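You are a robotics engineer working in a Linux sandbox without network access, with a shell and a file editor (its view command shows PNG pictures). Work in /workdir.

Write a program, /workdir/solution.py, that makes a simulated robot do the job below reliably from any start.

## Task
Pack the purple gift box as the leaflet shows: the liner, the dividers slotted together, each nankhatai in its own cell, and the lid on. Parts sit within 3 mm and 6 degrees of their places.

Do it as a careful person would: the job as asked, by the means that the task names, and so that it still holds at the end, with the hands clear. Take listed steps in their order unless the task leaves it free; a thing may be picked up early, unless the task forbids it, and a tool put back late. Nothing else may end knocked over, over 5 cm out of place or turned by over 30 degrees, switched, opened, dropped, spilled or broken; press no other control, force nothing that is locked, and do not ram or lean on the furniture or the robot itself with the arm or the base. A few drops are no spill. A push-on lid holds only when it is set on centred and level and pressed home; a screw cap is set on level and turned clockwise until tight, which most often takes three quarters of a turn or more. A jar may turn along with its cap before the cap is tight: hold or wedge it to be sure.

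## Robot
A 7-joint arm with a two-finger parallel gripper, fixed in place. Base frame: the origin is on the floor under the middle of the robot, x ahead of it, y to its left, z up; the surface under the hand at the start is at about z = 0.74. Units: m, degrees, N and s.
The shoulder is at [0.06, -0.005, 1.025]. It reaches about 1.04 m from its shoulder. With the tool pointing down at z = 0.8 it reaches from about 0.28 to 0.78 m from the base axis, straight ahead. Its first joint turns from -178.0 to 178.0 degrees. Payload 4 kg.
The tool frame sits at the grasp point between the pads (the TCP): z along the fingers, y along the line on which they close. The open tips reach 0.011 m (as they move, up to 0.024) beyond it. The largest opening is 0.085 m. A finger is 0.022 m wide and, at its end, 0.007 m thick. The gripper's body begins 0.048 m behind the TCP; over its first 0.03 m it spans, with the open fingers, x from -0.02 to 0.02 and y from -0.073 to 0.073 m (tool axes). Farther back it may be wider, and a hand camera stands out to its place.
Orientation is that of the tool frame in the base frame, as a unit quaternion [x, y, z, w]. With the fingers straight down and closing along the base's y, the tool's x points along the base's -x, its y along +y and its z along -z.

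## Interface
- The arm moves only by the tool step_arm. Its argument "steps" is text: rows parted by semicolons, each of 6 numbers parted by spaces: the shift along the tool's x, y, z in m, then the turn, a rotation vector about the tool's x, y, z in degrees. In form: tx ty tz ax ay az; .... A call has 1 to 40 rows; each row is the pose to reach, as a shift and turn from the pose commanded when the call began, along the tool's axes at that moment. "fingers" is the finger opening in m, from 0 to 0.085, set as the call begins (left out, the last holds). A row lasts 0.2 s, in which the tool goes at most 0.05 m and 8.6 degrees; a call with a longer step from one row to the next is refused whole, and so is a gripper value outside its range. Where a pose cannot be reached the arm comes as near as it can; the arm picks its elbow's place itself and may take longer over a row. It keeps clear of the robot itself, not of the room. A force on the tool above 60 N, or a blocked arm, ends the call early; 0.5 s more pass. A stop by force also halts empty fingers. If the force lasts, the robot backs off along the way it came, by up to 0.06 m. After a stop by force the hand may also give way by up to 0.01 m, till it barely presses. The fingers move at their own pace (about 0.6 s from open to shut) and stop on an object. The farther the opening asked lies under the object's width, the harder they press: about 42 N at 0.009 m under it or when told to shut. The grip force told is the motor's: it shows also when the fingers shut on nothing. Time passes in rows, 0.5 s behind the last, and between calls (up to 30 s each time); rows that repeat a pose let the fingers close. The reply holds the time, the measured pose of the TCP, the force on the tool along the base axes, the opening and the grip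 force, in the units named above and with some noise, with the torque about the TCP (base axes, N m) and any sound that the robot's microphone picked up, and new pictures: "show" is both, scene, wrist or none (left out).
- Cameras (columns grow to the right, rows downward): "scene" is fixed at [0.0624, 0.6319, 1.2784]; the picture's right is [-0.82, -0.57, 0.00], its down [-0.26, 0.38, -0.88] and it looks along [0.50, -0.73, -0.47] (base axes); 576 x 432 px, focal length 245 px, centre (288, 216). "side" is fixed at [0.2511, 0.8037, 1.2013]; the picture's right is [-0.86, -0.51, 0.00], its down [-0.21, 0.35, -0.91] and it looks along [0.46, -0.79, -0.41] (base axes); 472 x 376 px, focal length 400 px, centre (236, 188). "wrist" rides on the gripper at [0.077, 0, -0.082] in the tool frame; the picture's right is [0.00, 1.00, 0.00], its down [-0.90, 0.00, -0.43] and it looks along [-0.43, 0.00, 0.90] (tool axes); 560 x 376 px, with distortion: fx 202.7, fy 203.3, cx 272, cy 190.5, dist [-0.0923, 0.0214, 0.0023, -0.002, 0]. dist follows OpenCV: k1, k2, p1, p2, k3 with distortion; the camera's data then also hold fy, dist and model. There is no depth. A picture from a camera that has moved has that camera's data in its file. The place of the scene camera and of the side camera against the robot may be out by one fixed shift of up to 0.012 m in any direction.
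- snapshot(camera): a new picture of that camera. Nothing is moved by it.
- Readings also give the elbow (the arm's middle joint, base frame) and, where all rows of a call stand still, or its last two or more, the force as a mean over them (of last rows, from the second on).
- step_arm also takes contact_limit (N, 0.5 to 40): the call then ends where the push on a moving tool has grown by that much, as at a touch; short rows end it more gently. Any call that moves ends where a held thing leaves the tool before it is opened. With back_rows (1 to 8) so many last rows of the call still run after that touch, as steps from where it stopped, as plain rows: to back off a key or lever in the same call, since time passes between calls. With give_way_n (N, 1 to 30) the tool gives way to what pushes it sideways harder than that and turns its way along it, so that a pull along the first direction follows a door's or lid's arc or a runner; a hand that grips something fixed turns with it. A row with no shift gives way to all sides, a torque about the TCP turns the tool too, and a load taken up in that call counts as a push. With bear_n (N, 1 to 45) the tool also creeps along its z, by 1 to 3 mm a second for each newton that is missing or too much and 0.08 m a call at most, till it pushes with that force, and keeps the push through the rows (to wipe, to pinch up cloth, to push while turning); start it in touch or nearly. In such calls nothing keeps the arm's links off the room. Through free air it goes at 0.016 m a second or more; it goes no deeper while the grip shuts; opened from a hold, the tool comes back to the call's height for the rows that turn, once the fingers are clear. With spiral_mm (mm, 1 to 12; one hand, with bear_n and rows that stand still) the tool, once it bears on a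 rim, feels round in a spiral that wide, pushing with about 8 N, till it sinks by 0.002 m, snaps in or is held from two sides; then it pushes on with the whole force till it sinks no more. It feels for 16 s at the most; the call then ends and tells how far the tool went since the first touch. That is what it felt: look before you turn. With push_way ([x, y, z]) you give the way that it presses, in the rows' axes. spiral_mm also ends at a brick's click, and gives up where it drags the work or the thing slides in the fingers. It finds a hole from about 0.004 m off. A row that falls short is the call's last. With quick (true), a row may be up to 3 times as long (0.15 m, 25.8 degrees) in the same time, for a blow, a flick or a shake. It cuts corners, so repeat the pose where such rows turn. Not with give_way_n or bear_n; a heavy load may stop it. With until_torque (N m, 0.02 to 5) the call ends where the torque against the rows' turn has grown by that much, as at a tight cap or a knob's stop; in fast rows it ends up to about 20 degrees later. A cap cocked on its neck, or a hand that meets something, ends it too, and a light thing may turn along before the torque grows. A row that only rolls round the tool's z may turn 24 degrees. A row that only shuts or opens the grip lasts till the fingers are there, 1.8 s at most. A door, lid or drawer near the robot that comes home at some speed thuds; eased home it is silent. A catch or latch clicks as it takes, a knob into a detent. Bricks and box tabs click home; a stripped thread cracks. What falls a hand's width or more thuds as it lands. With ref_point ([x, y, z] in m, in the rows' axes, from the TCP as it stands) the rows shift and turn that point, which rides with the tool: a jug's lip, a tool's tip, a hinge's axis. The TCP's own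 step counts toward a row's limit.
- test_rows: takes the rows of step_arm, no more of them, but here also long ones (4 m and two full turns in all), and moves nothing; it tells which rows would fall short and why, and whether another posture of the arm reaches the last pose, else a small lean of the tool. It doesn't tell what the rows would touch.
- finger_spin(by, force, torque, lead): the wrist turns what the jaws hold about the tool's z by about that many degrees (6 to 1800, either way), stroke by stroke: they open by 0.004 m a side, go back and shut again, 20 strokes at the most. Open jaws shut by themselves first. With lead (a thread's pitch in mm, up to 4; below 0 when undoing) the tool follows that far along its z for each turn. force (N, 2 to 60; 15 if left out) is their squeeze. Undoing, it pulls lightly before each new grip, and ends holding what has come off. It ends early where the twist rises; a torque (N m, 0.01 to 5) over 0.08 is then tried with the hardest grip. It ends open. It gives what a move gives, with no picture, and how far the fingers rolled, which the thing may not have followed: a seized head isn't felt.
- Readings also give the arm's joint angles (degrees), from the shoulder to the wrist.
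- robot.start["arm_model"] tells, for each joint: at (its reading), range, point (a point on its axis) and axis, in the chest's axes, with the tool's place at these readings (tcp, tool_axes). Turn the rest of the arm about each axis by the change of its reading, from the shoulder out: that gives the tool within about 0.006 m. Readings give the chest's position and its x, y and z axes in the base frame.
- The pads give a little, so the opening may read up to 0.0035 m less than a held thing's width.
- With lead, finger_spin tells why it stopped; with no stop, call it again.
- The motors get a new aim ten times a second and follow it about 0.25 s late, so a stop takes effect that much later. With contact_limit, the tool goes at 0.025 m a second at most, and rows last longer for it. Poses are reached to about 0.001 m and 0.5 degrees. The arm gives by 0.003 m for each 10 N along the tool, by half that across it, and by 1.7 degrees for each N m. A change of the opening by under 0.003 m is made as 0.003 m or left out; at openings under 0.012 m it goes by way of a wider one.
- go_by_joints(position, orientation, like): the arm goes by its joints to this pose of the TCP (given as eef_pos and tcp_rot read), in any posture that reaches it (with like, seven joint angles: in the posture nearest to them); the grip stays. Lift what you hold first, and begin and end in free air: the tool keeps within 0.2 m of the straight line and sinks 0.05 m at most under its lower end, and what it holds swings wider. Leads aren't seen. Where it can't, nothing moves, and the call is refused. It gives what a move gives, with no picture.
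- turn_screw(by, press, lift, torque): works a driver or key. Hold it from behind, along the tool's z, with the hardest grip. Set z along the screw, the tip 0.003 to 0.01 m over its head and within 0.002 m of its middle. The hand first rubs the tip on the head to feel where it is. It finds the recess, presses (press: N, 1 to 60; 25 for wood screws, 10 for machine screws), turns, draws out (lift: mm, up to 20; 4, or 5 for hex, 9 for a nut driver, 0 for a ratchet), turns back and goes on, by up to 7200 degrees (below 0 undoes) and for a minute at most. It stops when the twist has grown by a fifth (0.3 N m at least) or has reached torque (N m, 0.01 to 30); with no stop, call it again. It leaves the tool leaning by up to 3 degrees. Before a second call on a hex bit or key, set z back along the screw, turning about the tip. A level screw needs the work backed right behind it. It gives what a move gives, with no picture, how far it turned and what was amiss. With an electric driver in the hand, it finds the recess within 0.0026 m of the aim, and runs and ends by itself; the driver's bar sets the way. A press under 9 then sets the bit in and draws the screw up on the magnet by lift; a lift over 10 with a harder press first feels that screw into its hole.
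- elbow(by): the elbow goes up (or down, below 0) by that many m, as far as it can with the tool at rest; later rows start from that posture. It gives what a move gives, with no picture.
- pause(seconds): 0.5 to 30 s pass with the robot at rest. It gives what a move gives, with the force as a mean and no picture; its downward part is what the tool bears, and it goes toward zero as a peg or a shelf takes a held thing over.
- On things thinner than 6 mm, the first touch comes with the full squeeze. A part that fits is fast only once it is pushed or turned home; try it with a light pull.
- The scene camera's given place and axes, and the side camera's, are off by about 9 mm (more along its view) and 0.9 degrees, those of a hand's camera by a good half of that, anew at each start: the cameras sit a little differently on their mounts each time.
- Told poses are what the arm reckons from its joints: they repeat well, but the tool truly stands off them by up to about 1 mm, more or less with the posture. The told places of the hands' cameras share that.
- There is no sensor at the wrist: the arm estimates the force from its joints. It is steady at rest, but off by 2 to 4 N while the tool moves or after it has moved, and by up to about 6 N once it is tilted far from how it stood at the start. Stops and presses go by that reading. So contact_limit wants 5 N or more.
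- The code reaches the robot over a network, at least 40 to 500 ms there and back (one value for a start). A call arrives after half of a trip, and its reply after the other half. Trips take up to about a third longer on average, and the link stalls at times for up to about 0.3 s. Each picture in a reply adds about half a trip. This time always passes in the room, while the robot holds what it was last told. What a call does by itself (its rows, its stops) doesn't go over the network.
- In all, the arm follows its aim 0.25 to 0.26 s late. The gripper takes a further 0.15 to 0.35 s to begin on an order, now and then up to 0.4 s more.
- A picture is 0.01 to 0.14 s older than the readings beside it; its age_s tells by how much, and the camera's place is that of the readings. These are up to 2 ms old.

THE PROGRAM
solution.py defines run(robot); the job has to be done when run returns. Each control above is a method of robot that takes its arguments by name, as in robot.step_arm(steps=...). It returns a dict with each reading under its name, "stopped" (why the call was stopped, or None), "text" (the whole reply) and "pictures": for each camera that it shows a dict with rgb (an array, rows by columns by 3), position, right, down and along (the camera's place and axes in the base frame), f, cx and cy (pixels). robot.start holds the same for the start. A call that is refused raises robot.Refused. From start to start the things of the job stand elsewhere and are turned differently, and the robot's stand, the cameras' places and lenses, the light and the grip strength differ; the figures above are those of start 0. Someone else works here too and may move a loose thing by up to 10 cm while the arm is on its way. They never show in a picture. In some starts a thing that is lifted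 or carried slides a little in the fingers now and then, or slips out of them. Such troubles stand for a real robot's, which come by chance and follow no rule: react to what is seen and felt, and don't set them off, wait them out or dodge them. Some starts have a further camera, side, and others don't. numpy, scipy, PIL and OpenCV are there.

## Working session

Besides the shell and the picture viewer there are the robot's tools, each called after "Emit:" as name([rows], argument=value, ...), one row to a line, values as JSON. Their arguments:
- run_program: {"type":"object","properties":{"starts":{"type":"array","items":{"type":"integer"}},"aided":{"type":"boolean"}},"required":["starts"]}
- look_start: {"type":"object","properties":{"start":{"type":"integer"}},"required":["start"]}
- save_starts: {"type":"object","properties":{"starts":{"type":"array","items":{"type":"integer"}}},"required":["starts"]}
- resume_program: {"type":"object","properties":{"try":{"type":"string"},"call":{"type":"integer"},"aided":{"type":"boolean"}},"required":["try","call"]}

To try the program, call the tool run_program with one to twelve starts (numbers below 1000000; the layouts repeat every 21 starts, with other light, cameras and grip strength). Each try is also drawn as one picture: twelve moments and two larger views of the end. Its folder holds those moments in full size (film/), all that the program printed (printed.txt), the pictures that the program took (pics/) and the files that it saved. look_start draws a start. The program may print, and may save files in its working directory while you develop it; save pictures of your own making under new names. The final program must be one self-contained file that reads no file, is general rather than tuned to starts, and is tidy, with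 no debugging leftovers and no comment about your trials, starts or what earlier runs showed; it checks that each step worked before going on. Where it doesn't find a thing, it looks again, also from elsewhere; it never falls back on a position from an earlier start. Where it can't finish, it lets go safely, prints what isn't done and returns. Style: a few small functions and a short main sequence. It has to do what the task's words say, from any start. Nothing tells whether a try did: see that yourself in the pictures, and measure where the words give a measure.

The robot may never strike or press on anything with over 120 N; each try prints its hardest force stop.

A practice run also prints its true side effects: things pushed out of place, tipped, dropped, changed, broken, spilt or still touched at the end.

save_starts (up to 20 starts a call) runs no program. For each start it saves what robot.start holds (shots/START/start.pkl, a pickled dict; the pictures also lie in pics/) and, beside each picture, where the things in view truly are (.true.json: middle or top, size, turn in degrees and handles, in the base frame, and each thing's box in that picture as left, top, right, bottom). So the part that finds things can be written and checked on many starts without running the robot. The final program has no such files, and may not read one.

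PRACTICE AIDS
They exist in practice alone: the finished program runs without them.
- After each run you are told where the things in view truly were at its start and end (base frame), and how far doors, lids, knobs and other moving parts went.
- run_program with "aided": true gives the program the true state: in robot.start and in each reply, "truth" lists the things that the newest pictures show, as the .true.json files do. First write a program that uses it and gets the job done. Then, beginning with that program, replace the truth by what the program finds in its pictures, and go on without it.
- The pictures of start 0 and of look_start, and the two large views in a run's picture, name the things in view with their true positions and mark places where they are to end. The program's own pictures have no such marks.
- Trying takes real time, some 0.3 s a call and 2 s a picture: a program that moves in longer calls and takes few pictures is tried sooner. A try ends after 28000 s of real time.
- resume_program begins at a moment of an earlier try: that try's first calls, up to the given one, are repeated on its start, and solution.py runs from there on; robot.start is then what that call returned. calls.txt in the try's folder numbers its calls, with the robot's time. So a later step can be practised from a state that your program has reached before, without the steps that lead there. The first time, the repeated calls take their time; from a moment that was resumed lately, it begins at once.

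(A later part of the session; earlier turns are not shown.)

```bash
cd /workdir && ls -la . src dev v runs | head -120 && cat src/a_geom.py src/b_view.py
```

```text
.:
total 44
drwxr-xr-x  9 agent agent 4096 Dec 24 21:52 .
drwxr-xr-x 22 root  root  4096 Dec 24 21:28 ..
drwxr-xr-x  2 agent agent 4096 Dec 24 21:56 dev
drwxr-xr-x  2 agent agent 4096 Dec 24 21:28 pics
drwxr-xr-x 15 agent agent 4096 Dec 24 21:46 runs
drwxr-xr-x 22 agent agent 4096 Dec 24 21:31 shots
-rw-r--r--  1 agent agent  867 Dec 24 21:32 show.py
-rw-r--r--  1 agent agent 2935 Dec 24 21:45 solution.py
drwxr-xr-x  2 agent agent 4096 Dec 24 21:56 src
drwxr-xr-x  3 agent agent 4096 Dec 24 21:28 start0
drwxr-xr-x  2 agent agent 4096 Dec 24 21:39 v

dev:
total 64
drwxr-xr-x 2 agent agent 4096 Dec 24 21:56 .
drwxr-xr-x 9 agent agent 4096 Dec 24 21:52 ..
-rw-r--r-- 1 agent agent 5160 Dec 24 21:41 ba0.py
-rwxr-xr-x 1 agent agent  165 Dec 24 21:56 build.sh
-rw-r--r-- 1 agent agent 6602 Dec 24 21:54 cal.pkl
-rw-r--r-- 1 agent agent 1235 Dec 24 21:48 col.py
-rw-r--r-- 1 agent agent 1512 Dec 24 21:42 lib0.py
-rw-r--r-- 1 agent agent  882 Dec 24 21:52 load.py
-rw-r--r-- 1 agent agent  712 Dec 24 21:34 mont.py
-rw-r--r-- 1 agent agent  842 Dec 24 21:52 t1.py
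-rw-r--r-- 1 agent agent 1585 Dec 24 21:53 t2.py
-rw-r--r-- 1 agent agent  996 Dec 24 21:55 t3.py
-rw-r--r-- 1 agent agent 1181 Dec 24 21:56 t4.py
-rw-r--r-- 1 agent agent 1054 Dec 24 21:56 tail.py

runs:
total 60
drwxr-xr-x 15 agent agent 4096 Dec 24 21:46 .
drwxr-xr-x  9 agent agent 4096 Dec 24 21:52 ..
drwxr-xr-x  4 agent agent 4096 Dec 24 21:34 002_start0
drwxr-xr-x  4 agent agent 4096 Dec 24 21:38 003_start0
drwxr-xr-x  4 agent agent 4096 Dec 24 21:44 004_start21
drwxr-xr-x  4 agent agent 4096 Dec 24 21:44 004_start22
drwxr-xr-x  4 agent agent 4096 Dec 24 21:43 004_start23
drwxr-xr-x  4 agent agent 4096 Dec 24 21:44 004_start24
drwxr-xr-x  4 agent agent 4096 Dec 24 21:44 004_start25
drwxr-xr-x  4 agent agent 4096 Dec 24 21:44 004_start26
drwxr-xr-x  4 agent agent 4096 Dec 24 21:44 004_start27
drwxr-xr-x  4 agent agent 4096 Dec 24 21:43 004_start28
drwxr-xr-x  4 agent agent 4096 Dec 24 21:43 004_start29
drwxr-xr-x  4 agent agent 4096 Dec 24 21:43 004_start30
drwxr-xr-x  4 agent agent 4096 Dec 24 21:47 005_start0

src:
total 32
drwxr-xr-x 2 agent agent 4096 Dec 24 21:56 .
drwxr-xr-x 9 agent agent 4096 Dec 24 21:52 ..
-rw-r--r-- 1 agent agent 3170 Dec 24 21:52 a_geom.py
-rw-r--r-- 1 agent agent 7017 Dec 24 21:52 b_view.py
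-rw-r--r-- 1 agent agent 6057 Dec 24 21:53 c_edges.py
-rw-r--r-- 1 agent agent 4090 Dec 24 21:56 d_arm.py

v:
total 27328
drwxr-xr-x 2 agent agent    4096 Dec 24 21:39 .
drwxr-xr-x 9 agent agent    4096 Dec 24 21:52 ..
-rw-r--r-- 1 agent agent 1753026 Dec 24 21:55 a.png
-rw-r--r-- 1 agent agent 1503464 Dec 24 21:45 b.png
-rw-r--r-- 1 agent agent  295340 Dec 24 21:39 c5.png
-rw-r--r-- 1 agent agent  305652 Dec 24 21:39 c8.png
-rw-r--r-- 1 agent agent 3121875 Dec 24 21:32 m_scene0.png
-rw-r--r-- 1 agent agent 3074794 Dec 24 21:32 m_scene1.png
-rw-r--r-- 1 agent agent 2902678 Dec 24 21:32 m_side0.png
-rw-r--r-- 1 agent agent 2999171 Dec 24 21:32 m_side1.png
-rw-r--r-- 1 agent agent 3108751 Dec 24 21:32 m_wrist0.png
-rw-r--r-- 1 agent agent 3321555 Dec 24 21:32 m_wrist1.png
-rw-r--r-- 1 agent agent 2140991 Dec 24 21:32 s0_scene.png
-rw-r--r-- 1 agent agent 1678420 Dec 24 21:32 s0_side.png
-rw-r--r-- 1 agent agent 1745033 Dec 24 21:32 s0_wrist.png
"""Packs the gift box: liner, long and short dividers, twelve nankhatai, lid."""
import cv2
import numpy as np
from scipy.ndimage import gaussian_filter1d, map_coordinates
from scipy.optimize import least_squares
from scipy.spatial.transform import Rotation

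# ---------------------------------------------------------------- the parts (m)
TABLE = 0.74
BOX = (0.220, 0.168, 0.016)
LINER = (0.2126, 0.1606, 0.024)
LID = (0.220, 0.168, 0.020)
RACK = (0.19, 0.13)
TRAY = (0.30, 0.23)
WALL = 0.003
UP = np.array([0.0, 0.0, 1.0])


class Trouble(Exception):
    """A step that did not work."""


# ---------------------------------------------------------------- poses as 4 x 4 matrices
def pose(p=(0, 0, 0), turn=(0, 0, 0)):
    """A shift and a turn (rotation vector, degrees)."""
    T = np.eye(4)
    T[:3, :3] = Rotation.from_rotvec(turn, degrees=True).as_matrix()
    T[:3, 3] = p
    return T


def level(p, yaw):
    return pose(p, (0, 0, yaw))


def hand(p, heading, lean=0.0):
    """The tool with its camera side toward heading, the fingers leaning that way from straight down."""
    return level(p, heading) @ pose(turn=(0, -lean, 0)) @ pose(turn=(180, 0, 0))


def inv(T):
    return np.linalg.inv(T)


def at(T, points):
    return np.asarray(points, float) @ T[:3, :3].T + T[:3, 3]


def raised(T, dz):
    return pose((0, 0, dz)) @ T


def turn_of(T):
    return Rotation.from_matrix(T[:3, :3]).as_rotvec(degrees=True)


def yaw_of(T):
    return np.degrees(np.arctan2(T[1, 0], T[0, 0]))


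def tilt_of(T):
    return np.degrees(np.arccos(min(T[2, 2], 1.0)))


def wrap(angle, period=360.0):
    return (angle + period / 2) % period - period / 2


def norm(v):
    return np.linalg.norm(v, axis=-1)


def tip_of(gap):
    """How far the finger tips reach beyond the TCP at this opening."""
    return np.sqrt(0.0575 ** 2 - (gap / 2 - 0.0057) ** 2) - 0.033


def hand_blocks(gap):
    """The fingers, their links and the palm as (low, high) corners in the tool frame."""
    y, z = gap / 2, tip_of(gap)
    blocks = [((-0.02, -0.04, -0.085), (0.02, 0.04, -0.048))]
    for x, y0, y1, z0, z1 in ((0.011, y, y + 0.008, z - 0.018, z), (0.011, y, y + 0.013, z - 0.036, z - 0.018),
                              (0.0195, y - 0.002, y + 0.03, z - 0.06, z - 0.036),
                              (0.0195, min(y, 0.012), 0.073, -0.085, z - 0.052)):
        blocks += [((-x, y0, z0), (x, y1, z1)), ((-x, -y1, z0), (x, -y0, z1))]
    return blocks


def wall_blocks(size):
    a, b, h = size[0] / 2, size[1] / 2, size[2]
    return [((-a, -b, 0), (a, WALL - b, h)), ((-a, b - WALL, 0), (a, b, h)),
            ((-a, -b, 0), (WALL - a, b, h)), ((a - WALL, -b, 0), (a, b, h))]


def shadowed(eye, points, T, blocks, margin):
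    """Which points the blocks (in frame T) hide from the eye."""
    origin = at(inv(T), eye)
    way = at(inv(T), points) - origin + 1e-12
    hit = np.zeros(way.shape[:-1], bool)
    for low, high in blocks:
        a, b = (np.array(low) - margin - origin) / way, (np.array(high) + margin - origin) / way
        near, far = np.minimum(a, b).max(-1), np.maximum(a, b).min(-1)
        hit |= (near < far) & (near < 1) & (far > 0)
    return hit


# ---------------------------------------------------------------- pictures
class Eye:
    """The hand camera's mount and white balance, both refined while the job runs."""

    def __init__(self, start):
        picture = start['pictures']['wrist']
        self.told = inv(tool_of(start)) @ camera_of(picture)
        self.mount = self.told
        self.white = np.ones(3, np.float32)


def tool_of(reply):
    return pose(reply['eef_pos'], Rotation.from_quat(reply['tcp_rot']).as_rotvec(degrees=True))


def camera_of(picture):
    axes = np.c_[picture['right'], picture['down'], picture['along']]
    return pose(picture['position'], Rotation.from_matrix(axes).as_rotvec(degrees=True))


def chroma(rgb):
    """Log ratios red/green and blue/green, and the log of green."""
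    logs = np.log(rgb + 6)
    return logs[..., 0] - logs[..., 1], logs[..., 2] - logs[..., 1], logs[..., 1]


class View:
    """A picture of the hand camera, with the tool's pose."""

    def __init__(self, reply, eye):
        self.picture, self.eye = reply['pictures']['wrist'], eye
        self.raw = self.picture['rgb'].astype(np.float32)
        self.gap = reply['finger_gap']
        self.reading = tool_of(reply)

    @property
    def tool(self):
        T = camera_of(self.picture) @ inv(self.eye.told)  # the camera's axes are told more finely
        T[:3, 3] = self.reading[:3, 3]
        return T

    @property
    def camera(self):
        return self.tool @ self.eye.mount

    @property
    def rgb(self):
        return (self.raw + 6) * self.eye.white - 6

    def pixels(self, local):
        """Pixels of points given in the camera's frame; far outside for those behind it."""
        p = self.picture
        depth = np.maximum(local[..., 2], 1e-3)
        x, y = local[..., 0] / depth, local[..., 1] / depth
        k1, k2, p1, p2, k3 = p.get('dist', np.zeros(5))
        r = x * x + y * y
        s = 1 + r * (k1 + r * (k2 + r * k3))
        return np.stack([p['cx'] + p['f'] * (x * s + 2 * p1 * x * y + p2 * (r + 2 * x * x)),
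                         p['cy'] + p.get('fy', p['f']) * (y * s + p1 * (r + 2 * y * y) + 2 * p2 * x * y)], -1)

    def project(self, points):
        return self.pixels(at(inv(self.camera), points))

    def framed(self, points, border=4):
        uv = self.project(points)
        return np.all((uv > border) & (uv < np.array(self.raw.shape[1::-1]) - 1 - border), -1)

    def sees(self, points, screens=(), border=4):
        """Which points are in the picture and hidden neither by the hand nor by screens (pose, blocks, margin)."""
        seen = self.framed(points, border)
        for T, blocks, margin in [(self.tool, hand_blocks(self.gap), 0.002), *screens]:
            seen[seen] = ~shadowed(self.camera[:3, 3], points[seen], T, blocks, margin)
        return seen

    def sample(self, image, points):
        uv = np.clip(self.project(points), -9, 9999).astype(np.float32)
        return cv2.remap(image, uv[..., 0], uv[..., 1], cv2.INTER_LINEAR)

    def colours(self):
        """Masks of the colours that the things have."""
        a, b, light = chroma(np.maximum(cv2.GaussianBlur(self.rgb, (0, 0), 0.8), 0))
        table = (np.hypot(a + 0.15, b + 0.07) < 0.1) & (a < -0.07) & (light > 3.5)
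        light = light - (np.median(light[table]) if table.sum() > 2000 else 4.8)
        return dict(
            table=table,
            purple=(a > 0.15) & (b > 0.3 * a) & (light < -0.25),
            gold=(b < -0.35) & (a > -0.02) & (a < -0.3 * b),
            knob=(b < -0.8) & (a > 0.25),
            wood=(a > 0.1) & (b < -1.05 * a) & (b > -3 * a) & (b > -0.7),
            pistachio=(b < -0.3) & (a < -0.02),
            rose=(a > 0.2) & (b > -0.25 * a) & ((b < 0.3 * a) & (light > -0.7) | (a > 0.55) & (b < 0.45 * a)),
            cocoa=(a > 0.14) & (b < -0.3 * a) & (b > -1.05 * a) & (light < -0.1))


def balance(eye, views):
    """Sets the white balance by the green table top."""
    a, b, light = chroma(np.concatenate([cv2.blur(v.raw, (5, 5))[::3, ::3] for v in views]))
    green = (a < -0.02) & (a > -0.4) & (a + b < -0.12) & (b > -0.35) & (light > 3.8)
    if green.sum() < 500:
        raise Trouble('the table is not in view')
    eye.white = np.exp([-0.15 - np.median(a[green]), 0, -0.07 - np.median(b[green])]).astype(np.float32)


class Plan:
    """Colour masks of several views, laid over a level plane and seen from above."""

    def __init__(self, views, centre, half, height, step):
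        self.step = step
        ticks = np.arange(-half, half, step)
        x, y = np.meshgrid(centre[0] + ticks, centre[1] + ticks)
        self.points = np.dstack([x, y, np.full_like(x, height)])
        self.masks, total = {}, 1e-6
        for view in views:
            weight = view.sees(self.points) / norm(self.points - view.camera[:3, 3]) ** 6
            total = total + weight
            for name, mask in view.colours().items():
                self.masks[name] = self.masks.get(name, 0) + weight * view.sample(mask.astype(np.float32), self.points)
        self.masks = {name: (mask / total).astype(np.float32) for name, mask in self.masks.items()}
        self.seen = (total > 1e-5).astype(np.float32)

    def rectangle(self, terms, size):
        """The level pose and score of the best match. A term is (image, from, to, weight): the image's mean
        over the band between these two distances outside the rectangle's outline."""
        n = int(np.hypot(*size[:2]) / 2 / self.step) + 8
        x, y = np.meshgrid(*[np.arange(-n, n + 1) * self.step] * 2)
        best = (None, -np.inf)
        for yaw in range(0, 180, 3):
            c, s = np.cos(np.radians(yaw)), np.sin(np.radians(yaw))
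            out = np.maximum(abs(c * x + s * y) - size[0] / 2, abs(c * y - s * x) - size[1] / 2)
            score = 0
            for image, lo, hi, weight in terms:
                band = ((out > lo) & (out <= hi)).astype(np.float32)
                score = score + weight * cv2.filter2D(image, -1, band / band.sum(), borderType=cv2.BORDER_CONSTANT)
            i = np.unravel_index(score.argmax(), score.shape)
            if score[i] > best[1]:
                best = (level((*self.points[i][:2], TABLE), yaw), score[i])
        return best

    def find(self, name):
        m = self.masks
        size, least, terms = {
            'box': (BOX, 0.7, [(m['purple'], -1, 0, 1), (m['purple'], 0.004, 0.016, -0.5), (m['knob'], -1, -0.06, -3)]),
            'lid': (LID, 0.9, [(m['purple'], -0.05, 0, 1), (m['purple'], 0.004, 0.016, -0.5), (m['knob'], -1, -0.06, 2)]),
            'liner': (LINER, 0.2, [(m['gold'], -0.007, 0.004, 1), (m['gold'], -1, -0.025, -1)]),
            'rack': (RACK, 0.4, [(m['wood'], -1, 0, 1), (m['wood'], 0.004, 0.016, -1), (m['table'], 0.004, 0.016, 0.2)]),
            'tray': (TRAY, 0.9, [(self.seen - m['table'] - m['purple'] - m['wood'], -1, 0, 1), (m['table'], 0.004, 0.02, 0.7)]),
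        }[name]
        T, score = self.rectangle(terms, size)
        self.score = score
        return T if score > least else None
```

```bash
cd /workdir && cat src/c_edges.py src/d_arm.py; for f in dev/build.sh dev/tail.py dev/load.py dev/t2.py dev/t4.py dev/mont.py; do echo "#### $f"; cat $f; done
```

```text
# ---------------------------------------------------------------- fitting parts to their edges
GREEN, GREENISH, YELLOW, GOLD, WHITE = (0, 1, 0), (-0.6, 1, -0.4), (0.6, 0.4, -1), (1, 0, -0.5), (0, 0, 1)
PURPLE, LIGHT = (0.7, 0, 0.7), (0.3, 0.4, 0.3)


class Edge:
    """Points on a part's edge. The channel rises toward `across`; with a width, it is a bright strip.
    The edge counts only where the camera is on the side that `side` points to."""

    def __init__(self, points, along, across, channel, width=0.0, side=(0, 0, 0)):
        self.points = np.array(points, float).reshape(-1, 3)
        self.along, self.across, self.side = (np.broadcast_to(np.array(v, float), self.points.shape)
                                              for v in (along, across, side))
        self.channel, self.width = np.array(channel, np.float32), width


def outline(size, z, channel, inset=0.0, rise=1, side=0, width=0.0):
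    """The four sides of a rectangle; rise and side are +1 for outward and -1 for inward."""
    edges = []
    for out in np.array([(1, 0, 0), (-1, 0, 0), (0, 1, 0), (0, -1, 0)]):
        along = np.cross(UP, out)
        reach, half = abs(out[:2]) @ size[:2] / 2 - inset, abs(along[:2]) @ size[:2] / 2 - inset - 0.007
        points = out * reach + UP * z + np.outer(np.linspace(-half, half, int(half / 0.002)), along)
        edges.append(Edge(points, along, out * rise, channel, width, out * side))
    return edges


def find_edge(view, T, edge, window, screens):
    """Looks across an edge for it: the part's points that are in sight, where they show, the normals
    in the picture, and which of them were found."""
    world, R = at(T, edge.points), T[:3, :3]
    keep = np.sum((view.camera[:3, 3] - world) * (edge.side @ R.T), 1) >= 0.01 * norm(edge.side)
    keep[keep] = view.sees(world[keep], screens)
    if not keep.any():
        return None
    world = world[keep]
    uv = view.project(world)
    tangent = view.project(world + 1e-4 * edge.along[keep] @ R.T) - uv
    tangent /= norm(tangent)[:, None]
    normal = tangent[:, ::-1] * (1, -1)
    scale = np.sum((view.project(world + 1e-4 * edge.across[keep] @ R.T) - uv) * normal, 1) / 1e-4
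    normal *= np.sign(scale)[:, None]
    half = np.maximum(abs(scale) * edge.width / 2, 0.9) * (edge.width > 0)
    steps = np.arange(-window, window + 0.01, 0.25)
    image = view.rgb @ edge.channel

    def slope(shift):
        s = np.arange(-window - 2, window + 2.01, 0.25) + shift[:, None]
        grid = (uv[:, None, None] + s[..., None, None] * normal[:, None, None]
                + np.arange(-1, 2)[:, None] * tangent[:, None, None])
        profile = map_coordinates(image, [grid[..., 1], grid[..., 0]], order=1, mode='nearest').mean(2)
        return 4 * gaussian_filter1d(profile, 2, axis=1, order=1)[:, 8:-8]

    flanks = [slope(-half), -slope(half)] if edge.width else [slope(half)]
    score = np.min(flanks, 0) + 0.3 * np.mean(flanks, 0)
    peak = (score * (1 - 0.3 * (steps / window) ** 2)).argmax(1)
    rows, offset, found = np.arange(len(uv)), 0, True
    for flank in flanks:
        near = np.where(abs(np.arange(len(steps)) - peak[:, None]) <= 3, flank, -np.inf).argmax(1)
        i = np.clip(near, 1, len(steps) - 2)
        a, b, c = flank[rows, i - 1], flank[rows, i], flank[rows, i + 1]
        found = found & (b > 2.5) & (b >= a) & (b >= c)
        offset = offset + (steps[i] + np.clip(0.125 * (a - c) / np.minimum(a - 2 * b + c, -1e-6), -0.2, 0.2))
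    return edge.points[keep], uv + normal * (offset / len(flanks))[:, None], normal, found


class Sighting:
    """All the edge points of a part that one view shows."""

    def __init__(self, view, T, edges, window, screens=()):
        hits = [h for h in (find_edge(view, T, e, window, screens) for e in edges) if h]
        hits.append((np.zeros((0, 3)), np.zeros((0, 2)), np.zeros((0, 2)), np.zeros(0, bool)))
        points, uv, normal, found = (np.concatenate(column) for column in zip(*hits))
        self.view, self.expected = view, len(points)
        self.points, self.uv, self.normal = points[found], uv[found], normal[found]

    def errors(self, in_camera):
        return np.sum((self.view.pixels(at(in_camera, self.points)) - self.uv) * self.normal, 1)

    def share(self, T):
        """The share of the expected points that lie where this pose puts them."""
        return np.sum(abs(self.errors(inv(self.view.camera) @ T)) < 0.8) / max(self.expected, 12)


def nudge(x):
    """A pose from millimetres and degrees."""
    return pose(np.asarray(x[:3]) / 1000, x[3:6])


def solve(errors, x, slack, window):
    """Robust least squares of pixel errors, with x held near zero within its slack."""
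    scale = max(0.25, window / 6)

    def cost(x):
        e = errors(x)
        return np.r_[np.sign(e) * np.sqrt(np.log1p((e / scale) ** 2)) * scale, x / slack]
    return least_squares(cost, x, x_scale=np.minimum(slack, 1), max_nfev=15).x


FLAT = np.array([30, 30, 1e-3, 1e-3, 1e-3, 10])
STANDING = np.array([30, 30, 2, 0.3, 0.3, 10])
LOOSE = np.array([30, 30, 20, 10, 10, 10])


def fit(view, T, edges, slack=FLAT, screens=(), windows=(7, 4, 2, 1.5)):
    """The pose near T that best explains a part's edges, and the share of edge points that agree."""
    x, in_camera = np.zeros(6), inv(view.camera) @ T
    for window in windows:
        sighting = Sighting(view, T @ nudge(x), edges, window, screens)
        x = solve(lambda x: sighting.errors(in_camera @ nudge(x)), x, slack, window)
    return T @ nudge(x), sighting.share(T @ nudge(x))


def shell_edges(size):
    """The outline of a purple box or lid against the table."""
    return outline(size, size[2], GREENISH, side=-1) + outline(size, 0, GREEN, side=1)


BOX_EDGES = (shell_edges(BOX) + outline(BOX, BOX[2], PURPLE, inset=WALL, side=-1)
             + outline(BOX, BOX[2], PURPLE, rise=-1, side=1))
RIM_EDGES = outline(LINER, LINER[2], GOLD, inset=WALL / 2, width=WALL)
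LINER_EDGES = (RIM_EDGES + outline(LINER, 0, YELLOW, rise=-1, side=1)
               + outline(LINER, 0, YELLOW, inset=WALL, side=-1))


# ---------------------------------------------------------------- the arm
HAND_LENGTH = 0.31   # from the wrist's centre to the TCP
REACH = 0.722        # from the shoulder to the wrist's centre, with the elbow still a little bent


class Arm:
    def __init__(self, robot):
        self.robot, self.reply = robot, robot.start
        self.aim = self.tool
        self.eye = Eye(robot.start)
        self.shoulder = np.array(robot.start['chest position']) + robot.start['arm_model']['point'][1]

    @property
    def tool(self):
        return tool_of(self.reply)

    @property
    def gap(self):
        return self.reply['finger_gap']

    def bearing(self, p):
        return np.degrees(np.arctan2(p[1] - self.shoulder[1], p[0] - self.shoulder[0]))

    def stretch(self, T):
        return norm(at(T, (0, 0, -HAND_LENGTH)) - self.shoulder)

    def reaches(self, *poses, reach=REACH):
        return all(0.3 < self.stretch(T) < reach and abs(self.split(T)[3]) < 135 for T in poses)

    def split(self, T):
        """A pose as wrist x and y, TCP height, heading from the wrist's bearing, and lean (rotation vector)."""
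        wrist = at(T, (0, 0, -HAND_LENGTH))
        axis = np.cross(-UP, T[:3, 2])
        lean = axis / max(norm(axis), 1e-9) * np.degrees(np.arccos(np.clip(-T[2, 2], -1, 1)))
        heading = yaw_of(pose(turn=-lean) @ T)
        return np.r_[wrist[:2], T[2, 3], wrap(heading - self.bearing(wrist)), at(level(np.zeros(3), -heading), lean)]

    def join(self, v):
        T = level(np.zeros(3), self.bearing(v) + v[3]) @ pose(turn=v[4:]) @ pose(turn=(180, 0, 0))
        T[:3, 3] = *(v[:2] + HAND_LENGTH * T[:2, 2]), v[2]
        return T

    def between(self, A, B, pace):
        """Row poses from A to B that stay within reach and never wind the wrist up."""
        a, b = self.split(A), self.split(B)
        for n in range(1, 400):
            poses = [A] + [self.join(a + (b - a) * (i + 1) / n) for i in range(n)]
            steps = [inv(P) @ Q for P, Q in zip(poses, poses[1:])]
            if all(norm(S[:3, 3]) <= pace * 1.001 and norm(turn_of(S)) <= min(8.2, 400 * pace) for S in steps):
                break
        return poses[1:]

    def step(self, poses, **options):
        """One call. Tells whether it ran to its end."""
        rows = [np.r_[S[:3, 3], turn_of(S)] for S in (inv(self.aim) @ T for T in poses)]
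        self.reply = self.robot.step_arm(steps='; '.join(' '.join(f'{v:.6f}' for v in row) for row in rows), **options)
        miss = inv(poses[-1]) @ self.tool
        done = not self.reply['stopped'] and norm(miss[:3, 3]) < 0.004 and norm(turn_of(miss)) < 2
        self.aim = poses[-1] @ pose(0.25 * miss[:3, 3], 0.25 * turn_of(miss)) if done else self.tool
        return done

    def attempt(self, *waypoints, pace=0.045, rest=1, show='none', **options):
        """Goes through the waypoints. Tells whether it got to the last."""
        poses = [self.aim]
        for T in waypoints:
            poses += self.between(poses[-1], T, pace)
        poses = poses[1:] + [poses[-1]] * rest
        while poses:
            batch, poses = poses[:30], poses[30:]
            if not self.step(batch, show='none' if poses else show, **options):
                return False
        return True

    def move(self, *waypoints, **options):
        if not self.attempt(*waypoints, **options):
            raise Trouble(f"the arm stopped short: {self.reply['stopped'] or 'out of reach'}")

    def look(self, *waypoints, **options):
        self.move(*(waypoints or [self.aim]), rest=2, show='wrist', **options)
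        return View(self.reply, self.eye)

    def grip(self, opening):
        self.step([self.aim] * 5, fingers=opening)

    def unfold(self, T):
        """Goes to T with the elbow up and the wrist in the middle of its range."""
        like = [-self.bearing(T[:3, 3]), 10, 0, 100, 0, 40, 0]
        self.reply = self.robot.go_by_joints(position=T[:3, 3].tolist(), like=like,
                                             orientation=Rotation.from_matrix(T[:3, :3]).as_quat().tolist())
        self.aim = self.tool
#### dev/build.sh
#!/bin/bash
# build.sh [experiment file]: development build of solution.py
cd /workdir; cat src/*.py $1 dev/tail.py > solution.py; python3 -m py_compile solution.py
#### dev/tail.py


# ---- development only
import pickle as _pickle
class _Rec:
    def __init__(s, robot): s._r = robot; s.start = robot.start; s.Refused = robot.Refused; s.log = [('start', {}, s._slim(robot.start))]
    def _slim(s, o):
        d = {k: v for k, v in o.items() if k not in ('pictures',)}
        d['pictures'] = {c: {k: v for k, v in p.items() if k != 'rgb'} for c, p in o.get('pictures', {}).items()}
        return d
    def __getattr__(s, name):
        f = getattr(s._r, name)
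        def g(**k):
            o = f(**k); s.log.append((name, k, s._slim(o))); return o
        return g
_run = run
_LINES = []
def print(*a):
    _LINES.append('[%d] ' % (len(_R.log) - 1) + ' '.join(str(x) for x in a))
def run(robot):
    global _R
    np.set_printoptions(precision=3, suppress=True, linewidth=200)
    _R = _Rec(robot)
    try: _run(_R)
    except Exception:
        import traceback; _LINES.append(traceback.format_exc()); raise
    finally:
        _pickle.dump(_R.log, open('log.pkl', 'wb')); open('notes.txt', 'w').write('\n'.join(_LINES) + '\n')
#### dev/load.py
import sys,glob,pickle,numpy as np,cv2
np.set_printoptions(precision=3,suppress=True,linewidth=200)
for f in sorted(glob.glob('/workdir/src/*.py')): exec(compile(open(f).read(),f,'exec'))
def load(s,run='004'):
    pics,tr,log=pickle.load(open(f'/workdir/runs/{run}_start{s}/data.pkl','rb'))
    rep=[dict(pictures=dict(wrist=p),eef_pos=pos,tcp_rot=q,finger_gap=g) for n,p,pos,q,g,j in pics]
    eye=Eye(rep[0]); views=[View(r,eye) for r in rep]
    eye.told=eye.mount=pose([0.077,0,-0.0817],Rotation.from_euler('zxy',[90,0,-25.5],degrees=True).as_rotvec(degrees=True))
    balance(eye,views[:4]); return eye,views,tr
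COL=dict(table=(60,90,60),purple=(150,0,150),gold=(0,220,220),knob=(0,140,255),wood=(120,170,210),pistachio=(0,255,0),rose=(200,170,255),cocoa=(20,50,140))
def paint(m):
    return np.clip(sum(m[k][...,None]*np.array(c) for k,c in COL.items()),0,255).astype('u1')
#### dev/t2.py
exec(open('/workdir/dev/load.py').read())
import time
def calib(eye,views,parts,free_mode=False):
    n=len(parts); x=np.zeros(8+3*n); slack=np.r_[30,30,30,3,3,3,3,10 if free_mode else 1e-3,[30,30,10]*n]
    tools=[v.tool for v in views]; d=[camera_of(v.picture)[:3,3]-(v.tool@eye.told)[:3,3] for v in views]
    P=lambda x,k: parts[k][0]@nudge([x[8+3*k],x[9+3*k],x[6],0,0,x[10+3*k]])
    for w in (12,8,5,3,2,1.5):
        eye.mount=eye.told@nudge(x)
        S=[[Sighting(v,P(x,k),parts[k][1],w) for k in range(n)] for v in views]
        def err(x):
            M=eye.told@nudge(x); Ps=[P(x,k) for k in range(n)]
            return np.concatenate([s.errors(inv(pose(d[i]*x[7])@tools[i]@M)@Ps[k]) for i in range(len(views)) for k,s in enumerate(S[i])])
        x=solve(err,x,slack,w)
    eye.mount=eye.told@nudge(x); e=err(x)
    return x,[P(x,k) for k in range(n)],np.median(abs(e)),np.mean(abs(e)<0.8)
if __name__=='__main__':
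  out={}
  for s in range(21,31):
    eye,views,tr=load(s); t0=time.time()
    P=Plan(views[:4],(0.6,0.1),0.72,0.752,0.004); B,L,Ld=P.find('box'),P.find('liner'),P.find('lid')
    x,Ts,m,sh=calib(eye,views[4:10],[(B,BOX_EDGES)]); print(s,'box     ',x[:8],'%.3f %.2f'%(m,sh),'%.1fs'%(time.time()-t0))
    x,Ts,m,sh=calib(eye,views[4:10],[(B,BOX_EDGES),(L,LINER_EDGES)],True); print(s,'freemode',x[:8],'%.3f %.2f'%(m,sh))
    x,Ts,m,sh=calib(eye,views[4:10],[(B,BOX_EDGES),(L,LINER_EDGES)]); print(s,'box+lin ',x[:8],'%.3f %.2f'%(m,sh),(Ts[0][:2,3]-tr[0]['centre'][:2])*1e3)
    out[s]=(eye.mount,Ts,Ld)
  pickle.dump(out,open('/workdir/dev/cal.pkl','wb'))
#### dev/t4.py
exec(open('/workdir/dev/t2.py').read().split("if __name__")[0])
cal=pickle.load(open('/workdir/dev/cal.pkl','rb'))
for s in (21,22,25,27,28):
    eye,views,tr=load(s); eye.mount=cal[s][0]; T0=cal[s][2].copy(); T0[2,3]=cal[s][1][0][2,3]
    x=np.zeros(8); V=views[4:10]
    def edges(x):
        sz=np.array([0.22,0.168,0.020])+x[3:6]/1000; 
        return [shell_edges(sz),outline(np.array([0.2,0.148])+x[6:8]/1000,sz[2],LIGHT,width=0.0012)]
    for w in (12,8,5,3,2,1.5):
        P=lambda x:T0@nudge([x[0],x[1],0,0,0,x[2]])
        S=[(v,k,Sighting(v,P(x),e,w)) for v in V for k,e in enumerate(edges(x)[:1 if w>5 else 2])]; x0=x.copy()
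        def err(x):
            out=[]
            for v,k,sg in S:
                base=np.array([0.22,0.168,0.020])+x0[3:6]/1000; new=np.array([0.22,0.168,0.020])+x[3:6]/1000
                if k: base[:2]=np.array([0.2,0.148])+x0[6:8]/1000; new[:2]=np.array([0.2,0.148])+x[6:8]/1000
                out.append(sg.errors(inv(v.camera)@P(x)@np.diag([*(new/base),1])))
            return np.concatenate(out)
        x=solve(err,x,np.full(8,30.),w)
    print(s,P(x)[:3,3]*1000,yaw_of(P(x)),x[3:],np.median(abs(err(x))),np.mean(abs(err(x))<0.8))
#### dev/mont.py
import cv2,sys,numpy as np
# usage: mont.py out cols scale files...
out,cols,sc=sys.argv[1],int(sys.argv[2]),float(sys.argv[3])
ims=[]
for f in sys.argv[4:]:
    rot=f.endswith(':r'); f=f[:-2] if rot else f
    im=cv2.imread(f)
    if rot: im=im[::-1,::-1]
    im=cv2.resize(im,None,fx=sc,fy=sc,interpolation=cv2.INTER_CUBIC if sc>1 else cv2.INTER_AREA); cv2.putText(im,f.split('/')[-1][:-4],(4,14),0,0.45,(0,0,255),1); ims.append(im)
H=max(i.shape[0] for i in ims);W=max(i.shape[1] for i in ims)
ims=[cv2.copyMakeBorder(i,0,H-i.shape[0],0,W-i.shape[1],0) for i in ims]
while len(ims)%cols: ims.append(np.zeros_like(ims[0]))
cv2.imwrite(out,np.vstack([np.hstack(ims[i:i+cols]) for i in range(0,len(ims),cols)]))
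```

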